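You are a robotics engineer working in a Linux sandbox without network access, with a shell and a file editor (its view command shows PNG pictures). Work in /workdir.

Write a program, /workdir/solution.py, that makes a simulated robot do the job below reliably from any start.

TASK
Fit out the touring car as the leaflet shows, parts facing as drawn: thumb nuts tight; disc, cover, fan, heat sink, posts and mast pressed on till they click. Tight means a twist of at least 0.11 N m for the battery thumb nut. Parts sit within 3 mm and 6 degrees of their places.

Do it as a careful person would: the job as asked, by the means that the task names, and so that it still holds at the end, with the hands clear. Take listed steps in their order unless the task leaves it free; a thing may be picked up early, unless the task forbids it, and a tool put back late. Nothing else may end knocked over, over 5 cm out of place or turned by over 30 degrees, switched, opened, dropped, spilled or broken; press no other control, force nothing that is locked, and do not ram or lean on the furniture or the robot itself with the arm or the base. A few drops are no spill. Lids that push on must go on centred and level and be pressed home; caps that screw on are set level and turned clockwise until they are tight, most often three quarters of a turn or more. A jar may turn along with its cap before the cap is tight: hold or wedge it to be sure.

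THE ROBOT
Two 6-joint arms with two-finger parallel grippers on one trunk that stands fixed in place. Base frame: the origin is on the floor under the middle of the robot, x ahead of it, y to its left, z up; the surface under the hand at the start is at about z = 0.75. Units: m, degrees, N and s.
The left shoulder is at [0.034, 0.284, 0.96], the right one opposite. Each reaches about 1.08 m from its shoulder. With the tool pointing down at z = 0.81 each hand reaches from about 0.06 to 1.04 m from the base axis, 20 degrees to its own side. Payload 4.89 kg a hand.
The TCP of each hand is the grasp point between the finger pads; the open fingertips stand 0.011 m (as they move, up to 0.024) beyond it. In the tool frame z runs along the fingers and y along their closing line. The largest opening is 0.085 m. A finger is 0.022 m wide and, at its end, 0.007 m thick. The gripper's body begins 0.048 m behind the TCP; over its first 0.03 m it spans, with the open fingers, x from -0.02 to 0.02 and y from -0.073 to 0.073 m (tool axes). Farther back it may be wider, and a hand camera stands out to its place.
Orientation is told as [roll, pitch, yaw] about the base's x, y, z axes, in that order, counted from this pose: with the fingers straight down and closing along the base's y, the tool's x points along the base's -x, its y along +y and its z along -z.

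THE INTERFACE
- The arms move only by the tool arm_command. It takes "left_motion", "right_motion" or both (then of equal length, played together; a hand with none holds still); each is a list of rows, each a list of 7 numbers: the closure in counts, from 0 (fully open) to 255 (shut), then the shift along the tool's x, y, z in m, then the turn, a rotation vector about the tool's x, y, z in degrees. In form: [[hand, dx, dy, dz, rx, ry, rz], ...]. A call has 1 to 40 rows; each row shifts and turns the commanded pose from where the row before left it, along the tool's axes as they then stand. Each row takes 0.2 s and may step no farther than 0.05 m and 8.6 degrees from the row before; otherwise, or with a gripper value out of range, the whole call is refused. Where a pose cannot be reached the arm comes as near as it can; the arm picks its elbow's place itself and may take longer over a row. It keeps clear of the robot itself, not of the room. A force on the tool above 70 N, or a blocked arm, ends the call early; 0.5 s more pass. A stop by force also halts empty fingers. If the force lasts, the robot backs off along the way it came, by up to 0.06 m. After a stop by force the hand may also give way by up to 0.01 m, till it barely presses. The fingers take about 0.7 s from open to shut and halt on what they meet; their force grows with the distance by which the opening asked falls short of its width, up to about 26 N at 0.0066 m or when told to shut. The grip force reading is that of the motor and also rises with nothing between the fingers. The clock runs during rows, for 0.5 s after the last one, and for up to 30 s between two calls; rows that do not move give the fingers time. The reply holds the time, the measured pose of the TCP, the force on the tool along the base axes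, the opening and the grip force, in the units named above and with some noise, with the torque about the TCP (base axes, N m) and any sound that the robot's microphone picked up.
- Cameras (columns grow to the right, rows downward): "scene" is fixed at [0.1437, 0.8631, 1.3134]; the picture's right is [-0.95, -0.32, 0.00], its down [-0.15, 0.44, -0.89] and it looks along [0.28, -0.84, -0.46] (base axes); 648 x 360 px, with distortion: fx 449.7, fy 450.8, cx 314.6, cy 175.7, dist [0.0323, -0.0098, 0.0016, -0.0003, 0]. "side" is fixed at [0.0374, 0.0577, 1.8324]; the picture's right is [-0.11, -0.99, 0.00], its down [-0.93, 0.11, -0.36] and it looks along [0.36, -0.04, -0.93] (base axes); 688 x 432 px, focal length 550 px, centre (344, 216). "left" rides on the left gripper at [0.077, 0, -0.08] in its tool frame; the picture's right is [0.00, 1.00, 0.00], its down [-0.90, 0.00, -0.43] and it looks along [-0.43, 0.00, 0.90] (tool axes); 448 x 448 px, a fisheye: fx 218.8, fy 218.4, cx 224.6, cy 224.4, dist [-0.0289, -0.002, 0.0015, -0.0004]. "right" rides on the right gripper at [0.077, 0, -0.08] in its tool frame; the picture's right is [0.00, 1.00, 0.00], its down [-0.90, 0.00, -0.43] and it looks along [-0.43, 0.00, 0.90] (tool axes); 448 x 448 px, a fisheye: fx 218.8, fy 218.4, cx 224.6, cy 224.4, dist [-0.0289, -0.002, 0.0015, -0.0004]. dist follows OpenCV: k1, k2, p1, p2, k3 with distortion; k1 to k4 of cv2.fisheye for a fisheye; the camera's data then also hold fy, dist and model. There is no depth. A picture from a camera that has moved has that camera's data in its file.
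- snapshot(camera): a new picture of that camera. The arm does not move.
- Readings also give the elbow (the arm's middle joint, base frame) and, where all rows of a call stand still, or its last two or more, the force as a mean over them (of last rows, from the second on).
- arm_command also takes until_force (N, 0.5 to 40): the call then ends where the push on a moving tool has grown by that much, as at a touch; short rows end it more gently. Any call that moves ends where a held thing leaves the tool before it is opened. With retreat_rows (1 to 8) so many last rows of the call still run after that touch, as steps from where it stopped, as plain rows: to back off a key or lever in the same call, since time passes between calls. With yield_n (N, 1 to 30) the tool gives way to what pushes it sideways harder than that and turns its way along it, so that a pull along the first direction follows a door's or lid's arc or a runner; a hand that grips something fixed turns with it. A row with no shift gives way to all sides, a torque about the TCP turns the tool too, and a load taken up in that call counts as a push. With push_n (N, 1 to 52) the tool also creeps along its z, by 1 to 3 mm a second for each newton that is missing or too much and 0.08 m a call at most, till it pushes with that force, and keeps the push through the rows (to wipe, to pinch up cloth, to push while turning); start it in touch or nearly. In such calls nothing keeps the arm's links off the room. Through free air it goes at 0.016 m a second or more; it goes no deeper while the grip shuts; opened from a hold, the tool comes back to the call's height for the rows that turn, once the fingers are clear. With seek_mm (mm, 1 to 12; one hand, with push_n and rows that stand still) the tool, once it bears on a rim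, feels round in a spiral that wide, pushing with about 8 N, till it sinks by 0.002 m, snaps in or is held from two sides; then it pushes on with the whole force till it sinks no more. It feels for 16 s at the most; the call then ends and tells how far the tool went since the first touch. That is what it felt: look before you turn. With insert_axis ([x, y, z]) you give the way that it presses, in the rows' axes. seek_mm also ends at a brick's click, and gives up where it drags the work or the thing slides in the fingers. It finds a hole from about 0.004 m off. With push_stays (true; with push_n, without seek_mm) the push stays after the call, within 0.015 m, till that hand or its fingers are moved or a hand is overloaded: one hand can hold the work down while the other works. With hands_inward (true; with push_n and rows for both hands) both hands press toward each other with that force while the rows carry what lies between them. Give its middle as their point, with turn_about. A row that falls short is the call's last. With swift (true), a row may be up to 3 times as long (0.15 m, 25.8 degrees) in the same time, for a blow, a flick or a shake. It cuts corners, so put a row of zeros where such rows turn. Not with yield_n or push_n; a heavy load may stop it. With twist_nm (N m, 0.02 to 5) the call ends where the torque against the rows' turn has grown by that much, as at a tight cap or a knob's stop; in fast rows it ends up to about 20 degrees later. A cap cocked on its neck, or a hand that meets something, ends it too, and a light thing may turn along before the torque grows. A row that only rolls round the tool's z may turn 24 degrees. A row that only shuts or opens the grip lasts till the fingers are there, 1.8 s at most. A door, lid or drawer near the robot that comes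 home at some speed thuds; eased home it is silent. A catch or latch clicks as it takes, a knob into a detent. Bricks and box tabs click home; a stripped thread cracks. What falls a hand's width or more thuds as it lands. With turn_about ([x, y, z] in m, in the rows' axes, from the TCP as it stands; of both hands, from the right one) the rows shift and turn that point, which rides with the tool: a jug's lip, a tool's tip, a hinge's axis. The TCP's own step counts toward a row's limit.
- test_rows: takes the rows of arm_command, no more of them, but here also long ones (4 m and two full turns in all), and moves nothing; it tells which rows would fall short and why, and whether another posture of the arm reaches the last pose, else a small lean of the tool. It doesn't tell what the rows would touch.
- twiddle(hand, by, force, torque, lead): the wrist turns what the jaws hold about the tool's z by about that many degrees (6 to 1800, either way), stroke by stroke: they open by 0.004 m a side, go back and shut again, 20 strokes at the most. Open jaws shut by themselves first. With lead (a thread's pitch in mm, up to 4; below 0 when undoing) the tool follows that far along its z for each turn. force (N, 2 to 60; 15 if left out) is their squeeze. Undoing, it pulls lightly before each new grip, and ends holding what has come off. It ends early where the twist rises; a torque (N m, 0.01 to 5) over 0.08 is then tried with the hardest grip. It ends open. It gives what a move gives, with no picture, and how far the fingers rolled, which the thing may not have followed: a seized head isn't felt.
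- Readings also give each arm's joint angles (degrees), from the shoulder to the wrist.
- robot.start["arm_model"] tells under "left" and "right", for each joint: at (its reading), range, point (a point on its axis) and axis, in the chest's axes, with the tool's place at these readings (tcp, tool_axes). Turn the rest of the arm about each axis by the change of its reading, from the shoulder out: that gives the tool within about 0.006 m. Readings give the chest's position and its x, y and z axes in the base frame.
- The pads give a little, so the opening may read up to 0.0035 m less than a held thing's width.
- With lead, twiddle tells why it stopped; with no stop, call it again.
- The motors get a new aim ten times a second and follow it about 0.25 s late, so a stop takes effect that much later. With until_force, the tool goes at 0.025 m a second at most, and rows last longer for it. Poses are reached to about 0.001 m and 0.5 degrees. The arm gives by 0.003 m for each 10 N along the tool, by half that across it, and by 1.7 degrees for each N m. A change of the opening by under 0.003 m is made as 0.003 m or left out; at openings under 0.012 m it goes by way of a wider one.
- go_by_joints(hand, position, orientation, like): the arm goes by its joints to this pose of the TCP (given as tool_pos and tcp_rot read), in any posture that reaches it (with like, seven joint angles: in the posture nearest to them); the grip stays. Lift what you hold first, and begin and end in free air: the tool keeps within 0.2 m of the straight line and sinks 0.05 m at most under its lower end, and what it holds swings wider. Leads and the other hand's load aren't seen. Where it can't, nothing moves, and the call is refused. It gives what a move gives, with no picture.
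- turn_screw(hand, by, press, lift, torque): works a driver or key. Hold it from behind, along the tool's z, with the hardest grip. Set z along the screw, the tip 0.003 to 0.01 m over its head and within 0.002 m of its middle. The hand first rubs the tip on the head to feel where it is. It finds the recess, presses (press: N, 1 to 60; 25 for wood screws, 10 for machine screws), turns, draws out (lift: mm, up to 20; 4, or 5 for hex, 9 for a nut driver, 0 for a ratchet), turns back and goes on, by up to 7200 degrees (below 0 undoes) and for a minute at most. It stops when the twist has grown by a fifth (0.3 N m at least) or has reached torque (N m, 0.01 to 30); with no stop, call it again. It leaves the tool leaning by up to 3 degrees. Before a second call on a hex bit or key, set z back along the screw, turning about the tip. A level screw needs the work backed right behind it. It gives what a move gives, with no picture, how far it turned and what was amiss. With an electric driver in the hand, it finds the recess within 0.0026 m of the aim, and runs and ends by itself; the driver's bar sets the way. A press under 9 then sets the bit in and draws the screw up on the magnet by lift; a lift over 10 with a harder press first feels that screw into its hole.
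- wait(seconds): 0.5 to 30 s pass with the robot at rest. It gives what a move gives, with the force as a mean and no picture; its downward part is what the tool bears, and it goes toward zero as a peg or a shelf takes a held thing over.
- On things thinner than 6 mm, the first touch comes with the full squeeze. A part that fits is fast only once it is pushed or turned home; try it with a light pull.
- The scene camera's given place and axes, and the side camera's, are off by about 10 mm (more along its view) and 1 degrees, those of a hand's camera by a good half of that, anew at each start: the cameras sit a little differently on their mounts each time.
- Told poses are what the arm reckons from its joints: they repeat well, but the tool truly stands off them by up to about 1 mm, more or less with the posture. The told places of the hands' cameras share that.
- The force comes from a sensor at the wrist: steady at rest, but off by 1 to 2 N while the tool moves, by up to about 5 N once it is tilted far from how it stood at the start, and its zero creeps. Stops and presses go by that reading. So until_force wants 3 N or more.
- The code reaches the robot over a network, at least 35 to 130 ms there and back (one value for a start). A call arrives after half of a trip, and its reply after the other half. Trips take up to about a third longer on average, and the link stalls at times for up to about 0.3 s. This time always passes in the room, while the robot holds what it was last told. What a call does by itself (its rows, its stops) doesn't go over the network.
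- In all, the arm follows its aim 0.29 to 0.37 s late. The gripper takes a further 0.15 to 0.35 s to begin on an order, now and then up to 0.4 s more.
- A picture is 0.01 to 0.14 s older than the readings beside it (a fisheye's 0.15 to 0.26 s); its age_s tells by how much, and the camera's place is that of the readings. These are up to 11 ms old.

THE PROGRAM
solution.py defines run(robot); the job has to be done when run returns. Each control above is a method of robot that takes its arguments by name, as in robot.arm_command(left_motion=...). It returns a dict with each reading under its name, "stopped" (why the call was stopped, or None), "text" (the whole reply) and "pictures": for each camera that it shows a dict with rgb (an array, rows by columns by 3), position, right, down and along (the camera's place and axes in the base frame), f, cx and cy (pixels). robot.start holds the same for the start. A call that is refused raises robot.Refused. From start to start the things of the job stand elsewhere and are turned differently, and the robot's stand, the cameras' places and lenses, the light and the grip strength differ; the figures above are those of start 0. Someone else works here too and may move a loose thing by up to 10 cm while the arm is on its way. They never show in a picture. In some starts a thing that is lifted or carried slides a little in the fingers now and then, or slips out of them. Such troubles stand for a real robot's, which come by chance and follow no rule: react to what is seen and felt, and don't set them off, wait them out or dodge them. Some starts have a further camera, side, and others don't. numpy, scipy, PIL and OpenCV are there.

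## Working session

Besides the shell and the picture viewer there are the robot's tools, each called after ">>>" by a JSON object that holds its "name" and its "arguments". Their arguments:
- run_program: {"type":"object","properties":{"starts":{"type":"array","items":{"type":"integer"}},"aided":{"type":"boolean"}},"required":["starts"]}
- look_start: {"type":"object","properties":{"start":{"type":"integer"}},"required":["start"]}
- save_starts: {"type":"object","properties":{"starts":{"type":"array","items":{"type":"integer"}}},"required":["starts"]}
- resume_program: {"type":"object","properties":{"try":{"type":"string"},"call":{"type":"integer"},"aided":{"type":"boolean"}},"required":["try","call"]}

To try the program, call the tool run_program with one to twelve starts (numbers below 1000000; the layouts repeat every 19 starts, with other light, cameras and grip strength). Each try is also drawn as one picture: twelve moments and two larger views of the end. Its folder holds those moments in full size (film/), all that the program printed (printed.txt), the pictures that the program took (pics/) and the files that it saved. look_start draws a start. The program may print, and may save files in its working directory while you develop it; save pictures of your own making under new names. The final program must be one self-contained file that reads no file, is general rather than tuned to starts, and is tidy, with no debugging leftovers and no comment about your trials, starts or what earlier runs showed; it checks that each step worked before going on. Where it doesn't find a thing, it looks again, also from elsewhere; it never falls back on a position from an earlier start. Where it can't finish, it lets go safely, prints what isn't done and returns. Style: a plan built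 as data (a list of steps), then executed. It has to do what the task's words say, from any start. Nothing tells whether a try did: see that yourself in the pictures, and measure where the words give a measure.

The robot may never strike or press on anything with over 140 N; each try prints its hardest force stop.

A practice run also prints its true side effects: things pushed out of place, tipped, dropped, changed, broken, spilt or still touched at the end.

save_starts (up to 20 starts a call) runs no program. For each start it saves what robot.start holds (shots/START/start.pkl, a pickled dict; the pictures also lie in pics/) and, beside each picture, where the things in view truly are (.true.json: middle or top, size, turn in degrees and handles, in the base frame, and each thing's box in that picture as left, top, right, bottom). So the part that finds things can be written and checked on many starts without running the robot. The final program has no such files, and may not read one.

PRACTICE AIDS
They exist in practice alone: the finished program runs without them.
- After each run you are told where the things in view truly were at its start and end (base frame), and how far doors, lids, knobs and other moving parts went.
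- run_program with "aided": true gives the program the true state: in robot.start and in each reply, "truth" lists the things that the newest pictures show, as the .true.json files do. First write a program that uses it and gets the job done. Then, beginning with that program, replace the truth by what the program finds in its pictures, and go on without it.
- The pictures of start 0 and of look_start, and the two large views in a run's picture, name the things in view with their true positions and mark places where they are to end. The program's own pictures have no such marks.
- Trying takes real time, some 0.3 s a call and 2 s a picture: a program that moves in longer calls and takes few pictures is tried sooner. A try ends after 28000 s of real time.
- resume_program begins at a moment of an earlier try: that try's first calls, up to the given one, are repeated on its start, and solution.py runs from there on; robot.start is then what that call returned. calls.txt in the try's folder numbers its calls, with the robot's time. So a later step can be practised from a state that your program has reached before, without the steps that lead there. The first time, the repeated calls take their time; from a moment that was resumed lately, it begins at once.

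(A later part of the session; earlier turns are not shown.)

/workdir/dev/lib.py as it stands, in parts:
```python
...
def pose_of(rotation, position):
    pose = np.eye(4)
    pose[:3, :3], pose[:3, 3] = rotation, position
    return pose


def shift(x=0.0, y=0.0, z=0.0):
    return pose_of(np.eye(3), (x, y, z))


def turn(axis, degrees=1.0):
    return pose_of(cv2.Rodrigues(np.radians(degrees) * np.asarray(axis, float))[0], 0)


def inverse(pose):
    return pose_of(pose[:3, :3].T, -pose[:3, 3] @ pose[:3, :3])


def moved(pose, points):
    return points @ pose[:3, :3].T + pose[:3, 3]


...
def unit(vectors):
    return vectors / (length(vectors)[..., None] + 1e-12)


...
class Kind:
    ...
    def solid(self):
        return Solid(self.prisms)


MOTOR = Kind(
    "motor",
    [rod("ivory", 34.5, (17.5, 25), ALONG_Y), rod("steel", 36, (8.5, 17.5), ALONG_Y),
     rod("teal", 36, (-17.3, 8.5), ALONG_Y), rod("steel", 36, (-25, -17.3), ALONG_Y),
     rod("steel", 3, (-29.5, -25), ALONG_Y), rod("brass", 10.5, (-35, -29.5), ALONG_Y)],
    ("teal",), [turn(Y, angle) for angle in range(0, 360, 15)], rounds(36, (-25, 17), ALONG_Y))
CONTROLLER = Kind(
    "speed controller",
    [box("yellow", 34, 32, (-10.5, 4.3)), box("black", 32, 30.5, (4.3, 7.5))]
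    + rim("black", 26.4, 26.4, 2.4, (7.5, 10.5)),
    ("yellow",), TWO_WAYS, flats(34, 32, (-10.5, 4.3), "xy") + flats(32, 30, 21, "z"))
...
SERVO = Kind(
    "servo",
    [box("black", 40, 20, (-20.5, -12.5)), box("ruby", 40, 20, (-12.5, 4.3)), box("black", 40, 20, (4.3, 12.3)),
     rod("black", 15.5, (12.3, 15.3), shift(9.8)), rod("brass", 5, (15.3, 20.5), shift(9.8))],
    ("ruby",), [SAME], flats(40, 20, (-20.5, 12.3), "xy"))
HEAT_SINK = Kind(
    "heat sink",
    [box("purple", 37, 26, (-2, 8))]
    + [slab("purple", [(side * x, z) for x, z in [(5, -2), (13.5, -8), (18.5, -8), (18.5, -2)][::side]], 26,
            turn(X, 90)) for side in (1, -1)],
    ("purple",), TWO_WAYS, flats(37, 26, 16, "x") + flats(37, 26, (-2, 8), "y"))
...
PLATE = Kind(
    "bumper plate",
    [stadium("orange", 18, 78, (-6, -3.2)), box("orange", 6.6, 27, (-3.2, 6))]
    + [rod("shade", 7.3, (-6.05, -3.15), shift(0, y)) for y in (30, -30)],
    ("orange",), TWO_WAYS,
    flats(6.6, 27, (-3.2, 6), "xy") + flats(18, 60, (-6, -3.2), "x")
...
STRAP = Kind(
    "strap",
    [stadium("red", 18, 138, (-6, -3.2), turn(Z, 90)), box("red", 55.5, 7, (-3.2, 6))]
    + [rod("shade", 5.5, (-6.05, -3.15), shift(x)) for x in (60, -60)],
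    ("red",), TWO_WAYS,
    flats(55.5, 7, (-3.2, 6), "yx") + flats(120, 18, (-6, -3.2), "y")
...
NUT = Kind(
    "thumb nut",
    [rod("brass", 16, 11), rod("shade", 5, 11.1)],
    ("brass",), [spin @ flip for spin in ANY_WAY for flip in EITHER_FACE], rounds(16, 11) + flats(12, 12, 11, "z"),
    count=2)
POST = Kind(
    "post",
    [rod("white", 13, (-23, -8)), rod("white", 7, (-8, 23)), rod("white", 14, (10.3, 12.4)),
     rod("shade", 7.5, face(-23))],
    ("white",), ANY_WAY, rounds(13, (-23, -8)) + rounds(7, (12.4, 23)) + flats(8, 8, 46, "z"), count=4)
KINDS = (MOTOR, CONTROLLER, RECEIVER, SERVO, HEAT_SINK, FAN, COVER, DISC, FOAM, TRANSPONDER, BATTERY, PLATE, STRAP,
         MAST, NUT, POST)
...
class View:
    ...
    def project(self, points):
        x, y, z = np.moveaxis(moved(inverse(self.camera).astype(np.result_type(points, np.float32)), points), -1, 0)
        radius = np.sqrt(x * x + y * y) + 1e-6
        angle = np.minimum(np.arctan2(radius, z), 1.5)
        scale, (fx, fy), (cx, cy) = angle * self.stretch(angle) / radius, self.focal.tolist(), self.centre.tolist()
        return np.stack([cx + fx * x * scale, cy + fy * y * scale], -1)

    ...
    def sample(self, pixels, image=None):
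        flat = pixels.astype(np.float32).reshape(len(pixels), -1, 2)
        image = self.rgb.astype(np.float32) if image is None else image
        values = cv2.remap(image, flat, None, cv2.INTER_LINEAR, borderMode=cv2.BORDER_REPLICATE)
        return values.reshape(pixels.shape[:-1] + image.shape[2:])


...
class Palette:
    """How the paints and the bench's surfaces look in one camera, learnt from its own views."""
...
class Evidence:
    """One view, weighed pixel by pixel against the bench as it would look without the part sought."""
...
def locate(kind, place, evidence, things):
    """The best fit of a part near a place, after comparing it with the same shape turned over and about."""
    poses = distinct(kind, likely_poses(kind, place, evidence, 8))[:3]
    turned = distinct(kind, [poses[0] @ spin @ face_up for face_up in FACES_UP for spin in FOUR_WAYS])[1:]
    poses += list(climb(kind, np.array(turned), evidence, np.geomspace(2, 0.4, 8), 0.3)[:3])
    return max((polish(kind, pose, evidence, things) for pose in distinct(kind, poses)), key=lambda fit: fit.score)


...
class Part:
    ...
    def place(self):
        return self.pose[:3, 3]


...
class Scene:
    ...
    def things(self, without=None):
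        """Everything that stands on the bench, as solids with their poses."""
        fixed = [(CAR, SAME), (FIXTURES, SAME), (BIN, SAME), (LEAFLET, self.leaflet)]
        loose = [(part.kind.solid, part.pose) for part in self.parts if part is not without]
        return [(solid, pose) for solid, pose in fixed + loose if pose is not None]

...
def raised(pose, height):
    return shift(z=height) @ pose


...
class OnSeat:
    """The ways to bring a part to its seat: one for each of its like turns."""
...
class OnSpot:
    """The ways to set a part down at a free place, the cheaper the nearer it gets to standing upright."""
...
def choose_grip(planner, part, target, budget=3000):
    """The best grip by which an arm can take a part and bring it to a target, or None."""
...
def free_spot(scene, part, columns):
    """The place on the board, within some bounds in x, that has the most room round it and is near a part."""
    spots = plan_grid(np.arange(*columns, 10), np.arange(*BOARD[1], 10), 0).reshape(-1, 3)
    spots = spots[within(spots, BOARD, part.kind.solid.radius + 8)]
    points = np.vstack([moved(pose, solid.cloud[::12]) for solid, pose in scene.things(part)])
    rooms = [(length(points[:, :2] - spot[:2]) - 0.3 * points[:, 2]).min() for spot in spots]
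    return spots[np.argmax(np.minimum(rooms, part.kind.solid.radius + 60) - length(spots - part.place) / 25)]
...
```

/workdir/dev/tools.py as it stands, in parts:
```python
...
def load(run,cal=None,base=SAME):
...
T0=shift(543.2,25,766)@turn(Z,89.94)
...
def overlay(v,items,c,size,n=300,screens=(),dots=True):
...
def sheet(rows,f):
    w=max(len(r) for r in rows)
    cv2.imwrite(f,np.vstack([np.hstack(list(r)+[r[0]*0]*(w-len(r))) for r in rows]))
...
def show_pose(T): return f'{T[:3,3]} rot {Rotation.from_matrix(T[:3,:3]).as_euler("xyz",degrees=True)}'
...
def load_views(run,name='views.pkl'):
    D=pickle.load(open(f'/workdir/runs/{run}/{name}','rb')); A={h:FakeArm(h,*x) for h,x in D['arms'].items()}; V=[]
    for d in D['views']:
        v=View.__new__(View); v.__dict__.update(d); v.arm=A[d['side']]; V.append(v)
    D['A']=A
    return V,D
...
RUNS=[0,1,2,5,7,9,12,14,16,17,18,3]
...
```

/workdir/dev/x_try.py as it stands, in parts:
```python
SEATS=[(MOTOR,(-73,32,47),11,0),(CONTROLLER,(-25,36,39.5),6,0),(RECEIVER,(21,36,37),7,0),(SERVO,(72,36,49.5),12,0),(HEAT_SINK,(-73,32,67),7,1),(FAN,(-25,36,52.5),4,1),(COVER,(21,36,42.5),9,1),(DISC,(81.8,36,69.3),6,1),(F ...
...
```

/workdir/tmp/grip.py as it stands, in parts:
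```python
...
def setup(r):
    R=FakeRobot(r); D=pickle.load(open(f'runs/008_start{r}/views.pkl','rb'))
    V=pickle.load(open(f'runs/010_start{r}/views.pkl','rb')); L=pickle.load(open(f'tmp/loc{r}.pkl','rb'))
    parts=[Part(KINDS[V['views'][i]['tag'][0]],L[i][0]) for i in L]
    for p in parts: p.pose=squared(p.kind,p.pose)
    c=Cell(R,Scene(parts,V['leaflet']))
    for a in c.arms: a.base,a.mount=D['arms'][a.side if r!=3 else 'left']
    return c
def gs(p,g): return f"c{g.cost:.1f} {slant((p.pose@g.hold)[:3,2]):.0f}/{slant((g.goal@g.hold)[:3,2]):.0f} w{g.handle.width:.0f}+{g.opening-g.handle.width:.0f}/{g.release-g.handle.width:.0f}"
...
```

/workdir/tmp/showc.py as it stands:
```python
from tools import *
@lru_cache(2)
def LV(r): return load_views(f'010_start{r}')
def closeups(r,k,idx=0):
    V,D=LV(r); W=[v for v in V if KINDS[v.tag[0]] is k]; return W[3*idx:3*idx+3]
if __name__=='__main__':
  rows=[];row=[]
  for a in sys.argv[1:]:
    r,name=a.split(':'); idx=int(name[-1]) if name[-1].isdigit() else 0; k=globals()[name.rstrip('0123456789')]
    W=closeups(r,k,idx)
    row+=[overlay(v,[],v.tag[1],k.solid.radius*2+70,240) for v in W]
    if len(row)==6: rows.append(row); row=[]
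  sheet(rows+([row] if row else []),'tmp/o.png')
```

```bash
cd /workdir && cat > tmp/lost.py <<'E'
from tools import *
V,D=load_views('013_start7'); V8,D8=load_views('008_start7'); V10,_=load_views('010_start7')
rows=[]
for k in (MOTOR,SERVO,PLATE):
    W=[v for v in V if KINDS[v.tag[1]] is k][:3]
    W2=[v for v in V10 if KINDS[v.tag[0]] is k][:3]
    rows.append([overlay(v,[],v.tag[2][:3,3],k.solid.radius*2+70,200) for v in W]+[overlay(v,[],v.tag[1],k.solid.radius*2+70,200) for v in W2])
sheet(rows,'tmp/o.png')
E
./py tmp/lost.py; ls -la tmp/pal*.pkl | head -20
```

```text
-rw-r--r-- 1 agent agent 6554649 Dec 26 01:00 tmp/pal0.pkl
-rw-r--r-- 1 agent agent 7341081 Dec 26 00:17 tmp/pal1.pkl
-rw-r--r-- 1 agent agent 7341081 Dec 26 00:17 tmp/pal12.pkl
-rw-r--r-- 1 agent agent 7341081 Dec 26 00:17 tmp/pal14.pkl
-rw-r--r-- 1 agent agent 7341081 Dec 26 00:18 tmp/pal16.pkl
-rw-r--r-- 1 agent agent 7341081 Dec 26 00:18 tmp/pal17.pkl
-rw-r--r-- 1 agent agent 7341081 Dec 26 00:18 tmp/pal18.pkl
-rw-r--r-- 1 agent agent 6554649 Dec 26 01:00 tmp/pal2.pkl
-rw-r--r-- 1 agent agent 7341081 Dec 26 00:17 tmp/pal3.pkl
-rw-r--r-- 1 agent agent 7341081 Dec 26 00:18 tmp/pal5.pkl
-rw-r--r-- 1 agent agent 7341081 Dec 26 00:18 tmp/pal7.pkl
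-rw-r--r-- 1 agent agent 7341081 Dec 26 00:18 tmp/pal9.pkl
```

View /workdir/tmp/o.png

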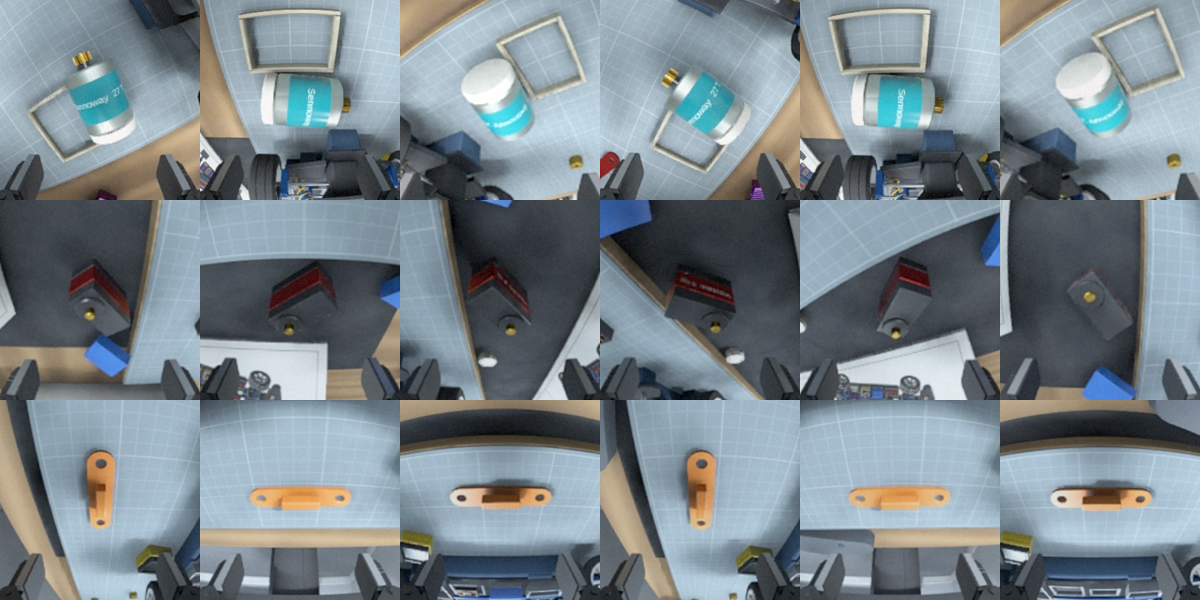

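```bash
cd /workdir && cat > tmp/mkpal.py <<'E'
from tools import *
for r in RUNS:
    V,D=load_views(f'008_start{r}'); F=pickle.load(open(f'tmp/found{r}.pkl','rb'))
    sc=Scene([],F['leaflet'])
    pal={s:Palette([v for v in V if v.side==s],sc.things()) for s in D['A']}
    pickle.dump(pal,open(f'tmp/pal{r}.pkl','wb'))
V,D=load_views('013_start7'); pal=pickle.load(open('tmp/pal7.pkl','rb'))
for s,a in D['A'].items(): a.palette=pal[s]
sc=Scene([],D['leaflet'])
for k in (MOTOR,CONTROLLER,SERVO,HEAT_SINK,PLATE,STRAP):
    W=[v for v in V if KINDS[v.tag[1]] is k][:3]
    f=locate(k,W[0].tag[2][:3,3],[Evidence(v,sc.things()) for v in W],sc.things()); print(k.name,round(f.support,2),show_pose(f.pose))
E
./py tmp/mkpal.py; for s in 2 7; do python3 - <<E
import re
on=False
for l in open('runs/013_start$s/log.txt'):
    if l.startswith('post'): on=True
    if not on: continue
    if l.lstrip().startswith('t='):
        if 'push_n' in l: print('     push',re.search(r"F=\[[^\]]*\]",l).group(),re.findall(r"first touch: \[[^\]]*\]|stopped[^;:]*",l)[:2],'snap' in l)
    elif 'lifted' not in l and 'took' not in l: print(re.sub(r'\s+',' ',l)[:100])
E
done
```

```text
motor 0.66 [-215.67  -45.73   18.51] rot [-179.62   -3.9    -7.24]
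speed controller 0.55 [-75.85  96.42  10.33] rot [ -1.48  -0.7  -16.81]
servo 0.48 [ 249.44 -135.91    5.75] rot [  -0.03   -0.39 -143.23]
heat sink 0.58 [-285.32 -166.66   -7.66] rot [-0.12  0.4  26.48]
bumper plate 0.68 [ 15.14 160.16   6.3 ] rot [-0.09  1.16 89.9 ]
strap 0.74 [-373.58   32.25    6.5 ] rot [ -0.59  -0.2  -23.93]
post 
 located 0.62 [254.7 108.38 7.35] rot [-89.09 -0. 99.46] 
 grip direct=None c30.8 1/0 w7+10/10 
 above spot support 0.61 [ 0.23 -0.11 -0.01 -0.06 2.51 -0.25] 
 down, left 0.8 
 located 0.61 [306.8 -5.16 7.14] rot [-88.07 -0. 180. ] 
 grip direct=True c5.5 58/30 w13+7/7 
 hover support 0.00 [-0.01 -0.09 0.2 -0.82 -0.16 0.48] 
 felt [ 0.43 -0.12 8.4 ] 
     push F=[-0.2  0.5 -0.9] ['first touch: [-0.0017, 0.0001, -0.0033]', 'stopped in row 4 (left hand)'] True
 sought [0.2 1.62 0.21] 
 seated 0.64 [-0.56 1.25 0.63] [-0.26 -0.07 0.57] 
post 
 located 0.75 [ 44.77 -140.19 -8.89] rot [-88.26 0. 47.4 ] 
 grip direct=None c31.2 2/0 w13+10/10 
 above spot support 0.57 [ 0.16 0.06 0.22 -0.01 1.38 0.09] 
 down, left 0.2 
 located 0.62 [300.35 -66.2 7.3 ] rot [-89.07 -0. 60.8 ] 
 grip direct=None c31.1 1/0 w13+10/10 
 above spot support 0.56 [-0.19 -0.17 0.25 -0.01 -0.03 -0.16] 
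 down, left 0.4 
 located 0.73 [300.85 -66.23 7.31] rot [-88.59 -0. 60.46] 
 grip direct=None c31.1 1/0 w13+10/10 
 above spot support 0.61 [-0.2 -0. 0.35 0.01 0.62 -0.09] 
 down, left 0.7 
 located 0.65 [300.02 -66.56 7.34] rot [-88.89 -0. 60.02] 
 grip direct=None c31.1 1/0 w13+10/10 
 above spot support 0.57 [-0.15 -0.01 0.27 0. -0.07 0.07] 
 down, left 0.7 
 hover support 0.17 [ 0.32 0.01 0.04 -0. 0.91 -0.07] 
 felt [ 0.5 0.82 -2.6 ] 
     push F=[-4.4  2.   7.8] ['first touch: [0.0031, 0.0025, -0.0001]'] False
 sought [ 3.33 -2.97 -4.96] 
 seated 0.72 [ 0.78 -0.41 -0.09] [-7.95 5.99 0.04] 
post 
 located 0.70 [272.7 208.09 2.02] rot [ -58.9 -0. -123.91] 
 grip direct=True c2.0 59/0 w7+10/10 
 hover support 0.00 [-0.68 0.14 -0.1 0.05 0.4 0.02] 
 felt [-0.35 0.12 1.53] 
     push F=[1.2 2.7 7.7] ['first touch: [0.0014, -0.0022, -0.0023]'] False
 sought [-2.51 -1.19 -1.09] 
 seated 0.44 [-0.18 -0.05 1.68] [0.35 0.15 6.82] 
post 
 located 0.68 [288.39 109.45 7.68] rot [-88.61 -0. 5.89] 
 grip direct=False c9.4 29/60 w13+4/7 
 above spot support 0.62 [ 0.28 0.15 -0.03 0.08 0.08 0.12] 
 down, left 1.1 
 located 0.52 [309.2 33.69 22.8 ] rot [ 0.01 0.2 -5.24] 
 grip direct=True c0.6 0/0 w7+10/10 
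 hover support 0.46 [ 0.26 0.04 -0.03 -0.09 0.2 0. ] 
 felt [ 0.02 -0.16 1.34] 
     push F=[-0.4  3.2  8. ] ['first touch: [0.0017, -0.0011, -0.0016]'] False
 sought [-0.89 -2.09 -0.66] 
 seated 0.60 [-0.24 -0.31 1.53] [ -0.09 -0.02 -10.95] 
post 
 located 0.62 [291.53 90.54 7.31] rot [ -89.48 -0. -160.15] 
 grip direct=False c9.4 61/30 w7+4/10 
 above spot support 0.47 [ 0.04 -0.08 0.12 -0.28 -1.62 0.15] 
 down, left 0.3 
 located 0.49 [308.96 34.13 23.09] rot [ 0.04 0.02 -9.64] 
 grip direct=True c0.6 0/0 w7+10/10 
 hover support 0.42 [ 0.28 -0.04 0.1 0.13 -2.27 -0.01] 
 felt [-0.3 0.08 1.64] 
     push F=[-3.9 -4.   9.4] ['first touch: [0.0001, 0.0016, -0.0019]'] False
 sought [ 1.13 0.08 -0.36] 
 seated 0.68 [ 0.11 -0.2 1.77] [ 0.41 0.49 13.18] 
post 
 located 0.73 [197.13 217.53 -8.9 ] rot [-88.64 0. -90.35] 
 grip direct=None c28.6 1/0 w46+10/10 
 above spot support 0.50 [0.25 0.13 0.03 0.05 0.13 0.06] 
 down, left 0.4 
 located 0.66 [310.22 34.8 7.73] rot [-89.11 -0. 179.74] 
 grip direct=True c4.9 59/30 w13+7/10 
 TROUBLE there is no free way 
post 
 located 0.61 [228.3 98.98 7.68] rot [-88.78 0. 168. ] 
 grip direct=None c31.1 1/0 w13+10/10 
 above spot support 0.53 [ 0.06 0.09 0.08 0.02 0.36 -0.07] 
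 down, left 0.8 
 located 0.68 [319.46 -66.53 7.56] rot [ -88.65 0. -179.99] 
 grip direct=None c31.2 1/0 w13+10/10 
 above spot support 0.52 [0. 0.01 0.04 0.01 0.19 0.54] 
 down, left 0.5 
 located 0.67 [319.75 -66.28 7.56] rot [ -88.59 0. -179.04] 
 grip direct=None c31.2 1/0 w13+10/10 
 above spot support 0.51 [ 0. 0.03 0.04 0.01 -0.07 0.1 ] 
 down, left 0.3 
 located 0.64 [320.28 -65.43 7.42] rot [ -88.35 -0. -179.92] 
 grip direct=None c31.2 2/0 w13+10/10 
 above spot support 0.53 [ 0.06 0.04 0.02 0.01 -0.1 0.1 ] 
 down, left 1.1 
 hover support 0.19 [ 0.49 -0.11 0.06 -0.01 0.42 -0.03] 
 felt [-0.19 0.04 -2.24] 
     push F=[-7.7  1.   7.7] ['first touch: [0.0021, 0.002, -0.0001]'] False
 sought [ 1.79 -1.84 -4.31] 
 seated 0.68 [ 0.02 0.52 -0.54] [ -0.61 -10.82 1.7 ] 
post 
 located 0.51 [149.15 111.27 6.96] rot [-91.52 -0. 132.64] 
 grip direct=None c25.3 2/0 w13+10/10 
 above spot support 0.51 [-0.15 -0.11 0.07 -0.01 -0.38 -0.18] 
 down, left 0.7 
 located 0.64 [199.89 163.65 7.24] rot [-88.15 -0. 59.34] 
 grip direct=True c5.8 58/30 w7+7/10 
 hover support 0.48 [-0.28 -0.01 -0.1 0.02 0.29 -0. ] 
 felt [-0.24 0.11 2. ] 
     push F=[0.6 3.2 7.6] ['first touch: [0.0014, -0.0018, -0.0027]'] False
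 sought [-1.97 -1.15 -0.97] 
 seated 0.62 [0.19 0.02 1.42] [-0.08 0.17 13.44] 
```

```bash
cd /workdir
for s in 2 7; do python3 - <<E
import re
row=''
for l in open('runs/013_start$s/log.txt'):
    if l.startswith('post'): break
    if not l.startswith(' '): print(row); row=l.strip()[:8].ljust(8); continue
    l=re.sub(r'\s+',' ',l).replace('[ ','[').replace(' ]',']')
    if l.startswith(' t='): continue
    def f(x): return ','.join('%.1f'%float(v) for v in x.split())
    b=re.findall(r'\[([^\]]*)\]',l)
    if 'grip' in l: row+=' '+l.split()[3]+l.split()[4]
    if 'took' in l: row+=' w'+l.split()[4]
    if 'lifted' in l or 'hover' in l: v=b[0].split(); row+=' %s(%s)'%(l[1].upper(),f(' '.join([v[0],v[2],v[4]])))
    if 'felt' in l: row+=' felt(%s)'%f(b[0])
    if 'sought' in l: row+=' sought(%s)'%f(b[0])
    if 'seated' in l: row+=' seen(%s|%s)'%(f(b[0]),f(b[1]))
print(row)
E
done
```

```text
motor    22/15w36+10/7 w35.9/36.0 L(0.2,0.2,-0.3) H(-0.6,0.5,-1.0) felt(0.1,0.1,-0.4) seen(-0.1,0.8,0.3|0.4,-2.2,0.0)
speed co 1/0w32+10/10 w32.0/32.0 L(-0.3,0.8,-0.7) H(-0.1,0.0,-0.1) felt(-0.4,0.2,0.3) seen(0.1,0.4,0.1|0.1,0.1,0.2)
receiver 1/0w22+10/10 w22.1/22.0 L(-0.8,0.6,-1.1) H(-0.2,0.1,-0.9) felt(0.1,0.1,6.0) sought(1.5,0.4,0.5) seen(0.5,0.4,0.4|-0.1,0.2,-0.3)
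servo    0/0w20+10/10 w20.0/20.0 L(-0.8,1.4,0.2) H(-0.7,0.7,-0.5) felt(-0.0,0.4,10.4) sought(-1.2,0.4,-1.5) seen(0.8,0.3,0.1|-0.3,-1.5,-0.5)
heat sin 1/0w26+10/10 w26.0/26.0 L(-0.8,0.8,-0.8) H(-0.1,0.1,-0.3) felt(0.7,0.2,-1.7) sought(1.1,-0.1,-3.2) seen(0.6,0.2,-2.6|-0.8,-0.6,-0.5)
fan      0/0w25+10/10 w25.2/25.0 L(-0.1,-0.1,-0.8) H(0.1,0.1,0.5) felt(0.0,0.2,1.4) sought(0.7,0.9,0.4) seen(0.5,0.7,0.4|-0.8,0.2,0.0)
cover    1/0w29+10/10 w28.9/29.0 L(-0.6,0.7,-0.5) H(0.3,-0.3,-0.1) felt(0.1,0.1,1.2) sought(-0.0,0.5,-0.2) seen(0.6,0.4,0.2|0.0,-0.7,-0.3)
disc     2/0w20+10/10 w20.0/20.0 L(-0.4,0.2,1.8) H(-0.4,0.3,1.5) felt(-0.0,-0.6,4.0) sought(0.6,0.5,-0.3) seen(0.3,-0.0,0.7|0.1,-0.9,-0.1)
foam bum 0/0w36+10/10 w24.4/36.0 L(0.2,0.3,0.1) H(0.3,0.2,-0.1) felt(-0.5,0.2,20.9) sought(1.2,0.8,-10.5) seen(0.1,1.0,0.4|-0.1,0.2,0.0)
transpon 17/15w24+10/7 w23.9/24.0 L(-1.5,0.3,-2.7) H(0.4,-0.1,1.4) felt(1.2,0.6,0.1) seen(0.3,0.2,-0.6|-1.0,-1.9,-0.2)
battery  3/0w47+10/10 w47.6/47.0 L(-1.5,2.2,-0.9) H(-0.3,0.1,-0.5) felt(0.2,-0.2,4.3) sought(-2.1,0.8,-3.1) seen(-0.2,0.3,-0.5|2.6,0.0,0.2)
bumper p 1/0w7+10/10 w7.3/6.6 L(-0.1,-0.1,0.1) H(0.1,-0.3,-0.0) felt(-0.2,0.0,0.7) seen(-0.0,-0.1,0.6|0.1,2.5,-0.2)
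strap    1/0w7+10/10 w8.1/7.0 L(-0.2,0.6,-0.7) H(0.5,-0.4,-0.5) felt(0.5,-0.3,12.0) sought(-0.8,0.5,-0.2) seen(-0.7,0.8,1.0|-1.7,0.1,0.2)
thumb nu 0/0w16+10/10 w14.8/16.0 L(-0.3,0.5,-1.1) H(-0.0,0.4,1.1) felt(0.7,0.0,4.3) seen(0.5,0.7,0.8|0.6,1.3,6.1)
thumb nu 3/0w16+10/10 w15.1/16.0 L(-0.9,-0.0,-1.9) H(-0.2,0.3,-0.4) felt(0.7,0.0,8.2) 7.98]the seen(-0.4,1.1,-1.6|7.1,-4.8,-4.7)
mast     0/0w5+10/10 w3.1/4.6 L(0.2,0.1,-1.0) H(-0.2,-0.1,0.9) felt(0.5,-0.2,8.4) sought(0.5,-0.1,-0.1) seen(-0.0,-0.2,1.1|-0.1,0.2,8.5)

motor   
speed co
receiver 0/0w22+10/10 w22.0/22.0 L(-0.5,0.1,-1.1) H(-0.2,0.4,0.4) felt(-0.5,-0.6,-0.3) seen(0.2,-0.2,0.2|0.2,-0.3,-0.4)
servo   
heat sin
fan      0/0w25+10/10 w25.3/25.0 L(-0.6,0.1,-0.3) H(0.0,-0.2,0.1) felt(-0.1,-0.1,-1.2) sought(-0.3,1.4,-14.6) seen(-0.1,-0.7,0.6|-0.8,2.5,-1.2)
cover    27/0w29+10/10 w29.3/29.0 L(-1.0,0.3,0.2) H(-0.1,0.1,-0.6) felt(-0.1,0.2,1.0) sought(-0.3,-0.8,-0.2) seen(0.1,-0.8,0.4|-0.1,-2.5,-0.2)
disc     1/0w20+10/10
foam bum 0/0w36+4/10 w24.5/36.0 L(0.3,0.1,-0.7) H(0.1,0.2,-0.5) felt(-0.8,0.1,20.3) sought(1.9,-0.4,-10.5) seen(0.4,0.4,0.5|-0.1,0.5,-0.6)
transpon 13/45w17+10/10 w16.8/17.0 L(-1.0,-0.1,-2.0) 2/0w24+10/10 w24.0/24.0 L(-0.8,0.2,-2.2) H(0.2,-0.2,-0.1) felt(0.2,-0.6,3.4) sought(2.2,-0.1,-0.5) seen(0.8,-0.5,-0.8|0.9,3.3,-0.3)
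battery  3/0w47+10/10 w47.5/47.0 L(-1.2,1.7,-0.3) H(-1.1,1.6,-0.2) felt(0.5,-0.1,6.1) sought(-0.3,0.8,-0.9) seen(-0.1,0.8,-0.3|2.9,-0.0,0.1)
bumper p
strap   
thumb nu 1/0w16+10/10 w14.7/16.0 L(-0.8,0.1,0.5) H(0.1,-0.0,-0.1) felt(1.0,0.7,6.5) seen(0.3,0.3,0.7|-1.3,-1.3,1.3)
thumb nu 1/0w16+10/10 w15.5/16.0 L(-0.5,0.3,0.0) H(-0.2,0.2,-0.6) felt(-0.1,0.7,9.1) seen(0.4,0.5,0.8|-0.2,-1.4,5.0)
mast     0/0w5+10/10 w3.2/4.6 L(-0.5,-0.1,0.6) H(0.1,-0.0,0.1) felt(0.1,0.0,7.8) sought(-1.3,1.1,-0.9) seen(0.2,0.3,0.6|0.3,-0.3,42.8)
```

```bash
cd /workdir && ./py tmp/showc.py 16:COVER 17:COVER 18:FOAM 12:MOTOR 12:PLATE 9:FOAM; cat tmp/grip.py; cat tmp/why.py
```

```text
from fake import *
SEATS=[(MOTOR,shift(-73,32,47)),(CONTROLLER,shift(-25,36,39.5)),(RECEIVER,shift(21,36,37)),(SERVO,shift(72,36,49.5)),(HEAT_SINK,shift(-73,32,67)),(FAN,shift(-25,36,52.5)),(COVER,shift(21,36,42.5)),(DISC,shift(81.8,36,69.3)),(FOAM,shift(191.6,0,48)),(TRANSPONDER,shift(85,-36,35)),(BATTERY,shift(0,-33,41.5)),(PLATE,shift(184,0,53)),(STRAP,shift(0,-33,60)),(NUT,shift(60,-33,62.3)),(NUT,shift(-60,-33,62.3)),(MAST,shift(-87,-49,71.5)),(POST,shift(184,30,72.8)),(POST,shift(184,-30,72.8)),(POST,shift(-150,28,98.5)),(POST,shift(-150,-28,98.5))]
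def setup(r):
    R=FakeRobot(r); D=pickle.load(open(f'runs/008_start{r}/views.pkl','rb'))
    V=pickle.load(open(f'runs/010_start{r}/views.pkl','rb')); L=pickle.load(open(f'tmp/loc{r}.pkl','rb'))
    parts=[Part(KINDS[V['views'][i]['tag'][0]],L[i][0]) for i in L]
    for p in parts: p.pose=squared(p.kind,p.pose)
    c=Cell(R,Scene(parts,V['leaflet']))
    for a in c.arms: a.base,a.mount=D['arms'][a.side if r!=3 else 'left']
    return c
def gs(p,g): return f"c{g.cost:.1f} {slant((p.pose@g.hold)[:3,2]):.0f}/{slant((g.goal@g.hold)[:3,2]):.0f} w{g.handle.width:.0f}+{g.opening-g.handle.width:.0f}/{g.release-g.handle.width:.0f}"
if __name__=='__main__':
  for r in map(int,sys.argv[1:]):
    c=setup(r); out=[]; t0=time.time()
    for k,S in SEATS:
        P=[p for p in c.scene.parts if p.kind is k and p.seat is None]
        if not P: continue
        p=P[0]; t=time.time(); s=f"{k.name[:4]}({tilt_of(k,p.pose):.0f})"
        for n in range(4):
            arm=c.arms[int(p.place[0]<-100)]
            g=choose_grip(c.planners[arm],p,OnSeat(k,S,3 if k is NUT else STEEPEST))
            if g and (g.cost<6 or n>1): s+=' '+gs(p,g); break
            g=choose_grip(c.planners[arm],p,OnSpot(c.planners[arm],p,free_spot(c.scene,p,(-380,0) if arm.side=='right' else (-100,380))))
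            if not g: s+=f' NONE {p.place.round()}'; break
            s+=f' >{gs(p,g)}({tilt_of(k,g.goal):.0f})'; p.pose=g.goal
            if 1<tilt_of(k,g.goal)<60: p.pose=shift(*g.goal[:2,3],-k.solid.corners[:,2].min())@turn(Z,20)
            p.pose=squared(k,p.pose)
        if n or g is None or g.cost>3.5: out.append(s+(f' {time.time()-t:.0f}s' if time.time()-t>3 else ''))
        p.pose=p.seat=raised(S,-10*(k is FOAM))
    print(r,f'{time.time()-t0:.0f}s',' | '.join(out))
from grip import *
def blockers(tool,cloud,blocks,margin):
    x,y,z=moved(inverse(tool),cloud).T; y=abs(y); best=(np.inf,)
    for b,(x0,x1,y0,y1,front,extra) in enumerate(blocks):
        room=margin+extra; ins=(x>x0-room)&(x<x1+room)&(y>y0-room)&(y<y1+room)
        if ins.any():
            i=np.flatnonzero(ins)[z[ins].argmin()]; v=z[i]-front-min(margin,1+margin**2/12)-extra
            if v<best[0]: best=(round(float(v),1),b,cloud[i].round())
    return best
def side(c,arm,p,pose,n=4,maxs=66):
    holds,frames=holds_of(p.kind); cloud=c.scene.cloud(pose[:3,3],p); out=[]
    ax=pose[:3,:3]@frames; s,ro=slant(ax[...,2]),abs(slant(ax[...,1])-90)
    for i in np.flatnonzero((s<maxs)&(ro<40)):
        h=holds[i]; T=pose@h.frame; b=blockers(T,cloud,hand_blocks(h.width,h.width+4.4),0.6)
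        out.append((h.looseness(min(h.deepest,b[0])),-min(h.deepest,b[0]),round(s[i]),round(ro[i]),h.width,round(h.deepest,1),b,c.planners[arm].joints(T) is not None,round(spin_of(T))))
    out.sort(key=lambda o:(o[0]+o[2]/60,o[1]))
    for o in out[:n]: print('   ',round(o[0],1),o[2:])
if __name__=='__main__':
  for a in sys.argv[1:]:
    r,K,*w=a.split(':'); K=globals()[K]; c=setup(int(r)); w=int(w[0]) if w else 0
    for k,S in SEATS:
        P=[p for p in c.scene.parts if p.kind is k and p.seat is None]
        if not P: continue
        p=P[0]
        if k is K:
            w-=1
            if w<0: break
        p.pose=p.seat=S
    arm=c.arms[int(p.place[0]<-100)]
    print(a,show_pose(p.pose)); side(c,arm,p,p.pose); print('  seat'); side(c,arm,p,S,3)
```

View /workdir/tmp/o.png

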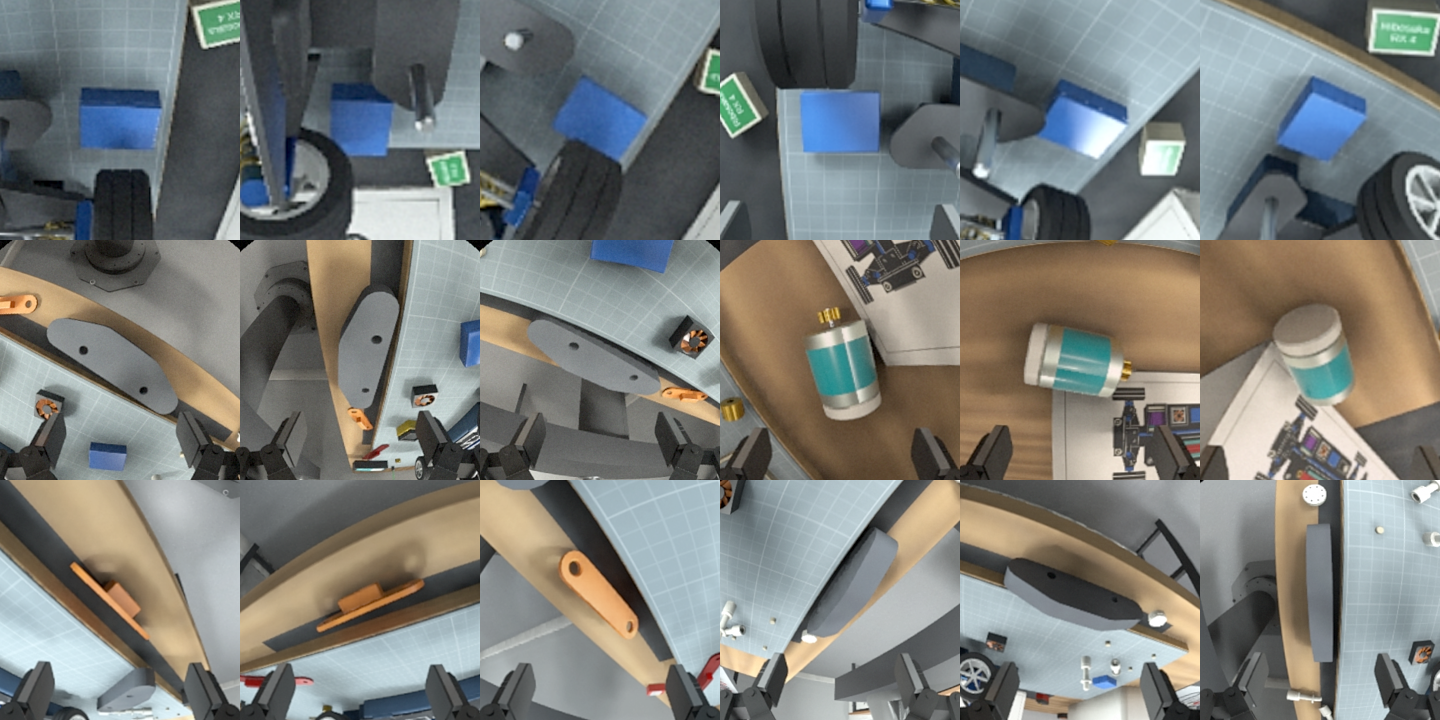

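```bash
cd /workdir && for s in 2 7; do awk '/^thumb nut/{on=1} /^mast/{on=0} on' runs/013_start$s/log.txt | grep -E "twiddle|felt|^thumb" | sed -e "s/{\"left joints.*//; s/{\"right joints.*//; s/{'left_mean.*//; s/{'right_mean.*//" | cut -c1-300; done; ls runs/013_start2; grep -i -E "nut" runs/013_start2/*.json 2>/dev/null | head -5 | cut -c1-300
```

```text
thumb nut
   felt [0.68 0.02 4.26]
    t=993 {'twiddle': 1} z=85.4 F=[ 0.  -0.5 -0.9] w=23.9 ['fingers rolled: 1080.0', 'strokes: 7'] 
   twiddled [-0.98  1.09  1.47] None
    t=1055 {'twiddle': 1} z=84.2 F=[-0.8 -0.2 -0.6] w=23.9 ['fingers rolled: 900.0', 'strokes: 6'] 
   twiddled [0.15 0.92 0.26] None
    t=1088 {'twiddle': 1} z=84.0 F=[-0.9 -0.2 -0.9] w=23.1 ['fingers rolled: 181.0', 'strokes: 4', 'stopped: the twist at the wrist rose to the torque asked for'] 
   twiddled [0.45 0.44 0.06] the twist at the wrist rose to the torque asked for
thumb nut
   felt [0.7  0.03 8.18]
    t=1168 {'twiddle': 1} z=91.7 F=[-0.3 -0.3 -0.7] w=0.0 ['fingers rolled: 170.0', 'strokes: 2', 'stopped: the grip shut on nothing'] 
   twiddled [-0.16  2.02  7.98] the grip shut on nothing
thumb nut
   felt [1.   0.72 6.49]
    t=746 {'twiddle': 1} z=90.8 F=[-0.4  0.3 -0.4] w=24.0 ['fingers rolled: 1080.0', 'strokes: 7'] 
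   twiddled [-0.83  0.48  7.16] None
    t=807 {'twiddle': 1} z=89.2 F=[-0.7  0.5  0.2] w=24.0 ['fingers rolled: 940.0', 'strokes: 6'] 
   twiddled [-0.53  1.22  5.55] None
    t=851 {'twiddle': 1} z=89.2 F=[ 0.2  0.7 -0.1] w=22.7 ['fingers rolled: 317.0', 'strokes: 5', 'stopped: the twist at the wrist rose to the torque asked for'] 
   twiddled [-0.62  0.48  5.57] the twist at the wrist rose to the torque asked for
thumb nut
   felt [-0.09  0.65  9.05]
    t=970 {'twiddle': 1} z=90.9 F=[-0.2  0.6  0.1] w=24.0 ['fingers rolled: 880.0', 'strokes: 6'] 
   twiddled [-0.41  0.72  7.46] None
    t=1031 {'twiddle': 1} z=89.5 F=[-0.4  0.7  0.4] w=24.0 ['fingers rolled: 900.0', 'strokes: 6'] 
   twiddled [-0.47  0.97  6.06] None
    t=1076 {'twiddle': 1} z=89.2 F=[-0.8  0.9 -0.5] w=23.2 ['fingers rolled: 361.0', 'strokes: 5', 'stopped: the twist at the wrist rose to the torque asked for'] 
   twiddled [ 1.08 -0.47  5.76] the twist at the wrist rose to the torque asked for
calls.txt
film
film.png
log.txt
pics
printed.txt
solution.py
views.pkl
```

```bash
cd /workdir && cat > tmp/t1.py <<'E'
from tools import *
V,D=load_views('013_start2'); V7,_=load_views('013_start7')
rows=[]
W=[v for v in V if KINDS[v.tag[1]] is NUT]
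rows=[[overlay(v,[],v.tag[2][:3,3],50,200) for v in W[i*8:i*8+8]] for i in range(2)]
W=[v for v in V if KINDS[v.tag[1]] is POST and v.tag[0] in('hover','seated')]
rows+=[[overlay(v,[],v.tag[2][:3,3],90,200) for v in W[i*8:i*8+8]] for i in range(2)]
sheet(rows,'tmp/o.png')
E
./py tmp/t1.py
```

```text
(no output)
```

View /workdir/tmp/o.png

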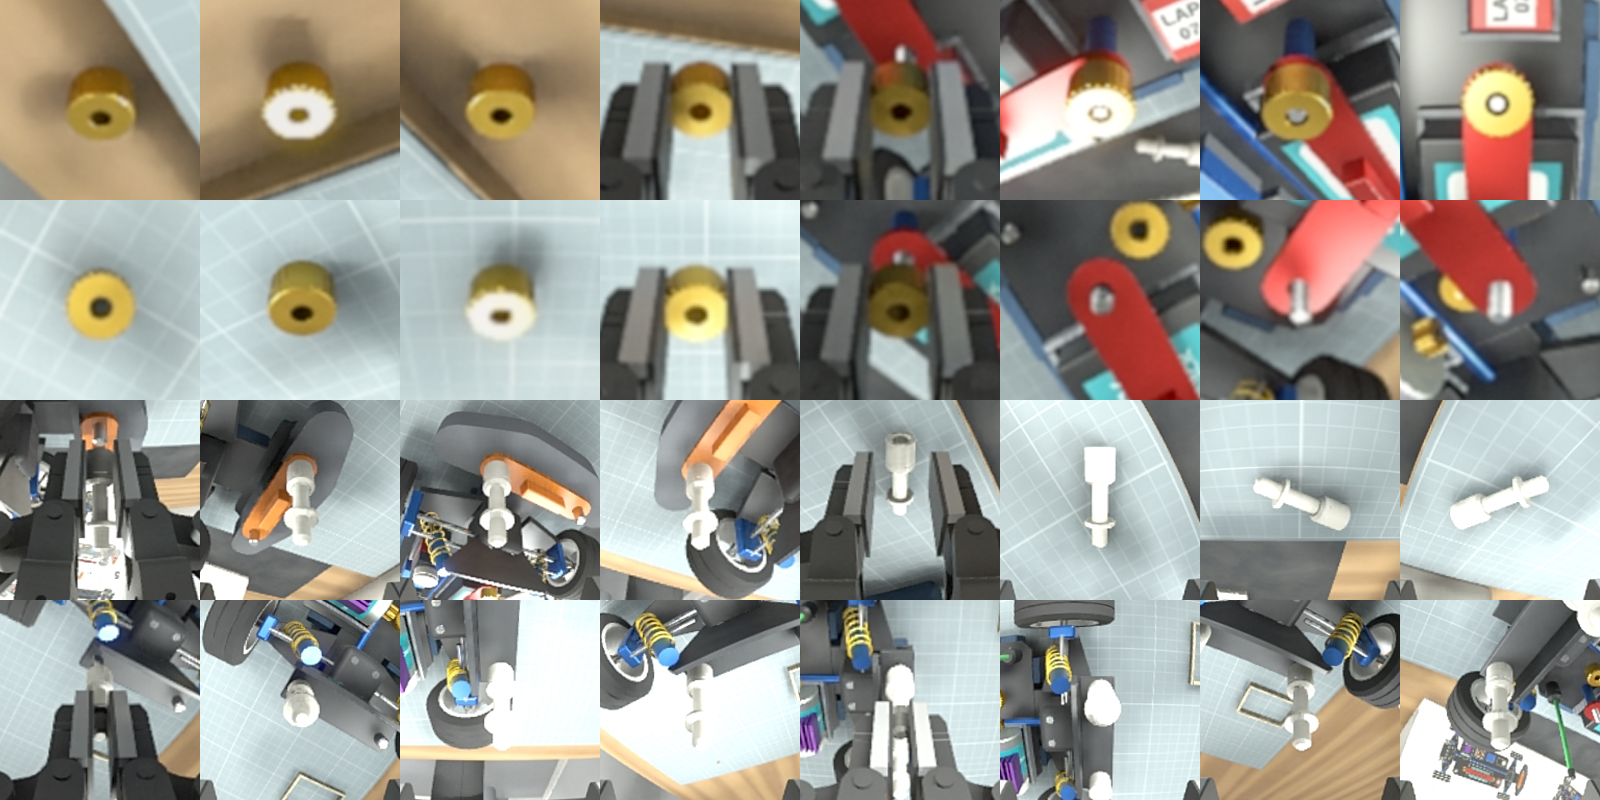

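```bash
cd /workdir && python3 - <<'E'
import json,glob,pickle
out=[]
for s in range(19):
    seen=None
    for f in glob.glob(f'shots/{s}/**/*.true.json',recursive=True):
        d=json.load(open(f)); T=d if isinstance(d,list) else d.get('things',d)
        for t in T:
            if isinstance(t,dict) and t.get('name')=='car motor': seen=t
    out.append((s,seen and seen.get('tilt')))
    if s==2: print(seen)
print(out)
E
ls start0/pics pics | head -20; ls tmp/*.png | head -40
```

```text
{'name': 'car motor', 'centre': [0.811, -0.204, 0.768], 'size': [0.036, 0.06, 0.036], 'yaw': 63.0, 'tilt': 105, 'foot_top_z': [0.746, 0.79], 'box': [63, 260, 79, 284]}
[(0, 0), (1, 0), (2, 105), (3, 0), (4, 0), (5, 19), (6, 0), (7, 0), (8, 0), (9, 85), (10, 0), (11, 0), (12, 155), (13, 0), (14, 112), (15, 111), (16, 0), (17, 0), (18, 0)]
pics:

start0/pics:
000_left.json
000_left.png
000_right.json
000_right.png
000_scene.json
000_scene.png
000_side.json
000_side.png
tmp/a.png
tmp/b.png
tmp/o.png
tmp/s0_left.png
tmp/s0_right.png
tmp/s0_scene.png
tmp/s0_side.png
tmp/sides0.png
tmp/sides1.png
tmp/sides2.png
```

```bash
cd /workdir && cat > tmp/unwrap.py <<'E'
from showc import *
def unwrap(W,P):
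    a=np.radians(np.arange(-180,180,1.0)); y=np.arange(-25,25,0.33)
    A,Yy=np.meshgrid(a,y); N=np.stack([np.sin(A),0*A,np.cos(A)],-1); pts=moved(P,N*18+Yy[...,None]*Y); Nw=N@P[:3,:3].T
    best=np.zeros(A.shape); im=np.zeros(A.shape+(3,))
    for v in W:
        w=(unit(v.eye-pts)*Nw).sum(-1); c=v.sample(v.project(pts)); m=w>np.maximum(best,0.1); im[m]=c[m]; best[m]=w[m]
    return im[::-1,:,::-1].astype(np.uint8)
def level(P):
    y=P[:3,1]; z=unit(Z-y*(y@Z)); return pose_of(np.c_[np.cross(y,z),y,z],P[:3,3])
if __name__=='__main__':
  rows=[];row=[]
  for r in (1,7,16,17,18,5,9,12,14):
    V,D=LV(r); L=pickle.load(open(f'tmp/loc{r}.pkl','rb')); i=next(i for i in L if KINDS[V[i].tag[0]] is MOTOR)
    im=unwrap(V[i:i+3],level(L[i][0])); im=np.ascontiguousarray(im); cv2.putText(im,str(r),(5,20),0,.6,(0,255,255),2); row.append(im)
    if len(row)==3: rows.append(row); row=[]
  sheet(rows,'tmp/o.png')
E
./py tmp/unwrap.py; ls runs/00*/pics 2>/dev/null | head -5; ls runs; cat > tmp/t1.py <<'E'
from tools import *
import glob
V=load('006_start0','006_start0',inverse(T0)); print(sorted({str(v.tag) for v in V}))
E
./py tmp/t1.py
```

```text
runs/002_start5/pics:
000_left.json
000_left.png
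000_right.json
000_right.png
002_start5
003_start0
004_start0
005_start0
006_start0
006_start11
007_start0
008_start0
008_start1
008_start12
008_start14
008_start16
008_start17
008_start18
008_start2
008_start3
008_start5
008_start7
008_start9
010_start1
010_start12
010_start14
010_start16
010_start17
010_start18
010_start3
010_start5
010_start7
010_start9
011_start0
012_start0
013_start2
013_start7
['calib', 'car', 'finger']
```

View /workdir/tmp/o.png

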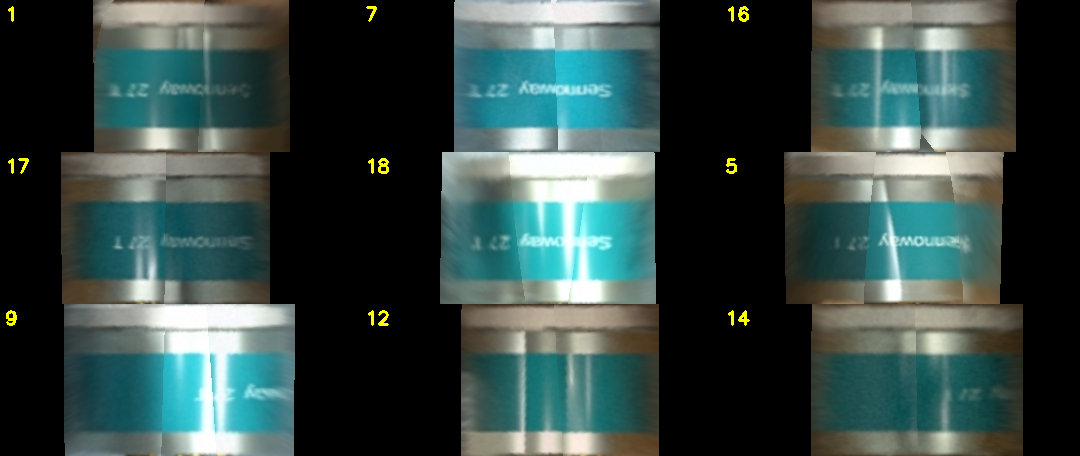

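```bash
cd /workdir
cat > tmp/t1.py <<'E'
from why import *
c=setup(2)
for k,S in SEATS[:17]:
    P=[p for p in c.scene.parts if p.kind is k and p.seat is None]; P[0].pose=P[0].seat=S
p=[p for p in c.scene.parts if p.kind is POST and p.seat is None][0]
print([q.place.round() for q in c.scene.parts if q.kind is POST])
pl=c.planners[c.arms[0]]
for hd in range(0,360,45):
    p.pose=shift(300,-66,7.3)@turn(Z,hd)@turn(X,-89); s=''
    for lift in (0,4):
        t=time.time(); g=choose_grip(pl,p,OnSeat(POST,raised(SEATS[17][1],lift),66)); s+=f' | {gs(p,g) if g else None} {time.time()-t:.1f}s'
    t=time.time(); g=choose_grip(pl,p,OnSpot(pl,p,free_spot(c.scene,p,(-100,380)))); s+=f' | {gs(p,g) if g else None} {time.time()-t:.1f}s'
    print(hd,s)
E
./py tmp/t1.py
```

```text
Traceback (most recent call last):
  File "/workdir/tmp/t1.py", line 2, in <module>
    c=setup(2)
  File "/workdir/tmp/grip.py", line 5, in setup
    V=pickle.load(open(f'runs/010_start{r}/views.pkl','rb')); L=pickle.load(open(f'tmp/loc{r}.pkl','rb'))
                  ~~~~^^^^^^^^^^^^^^^^^^^^^^^^^^^^^^^^^^^^^
FileNotFoundError: [Errno 2] No such file or directory: 'runs/010_start2/views.pkl'
```

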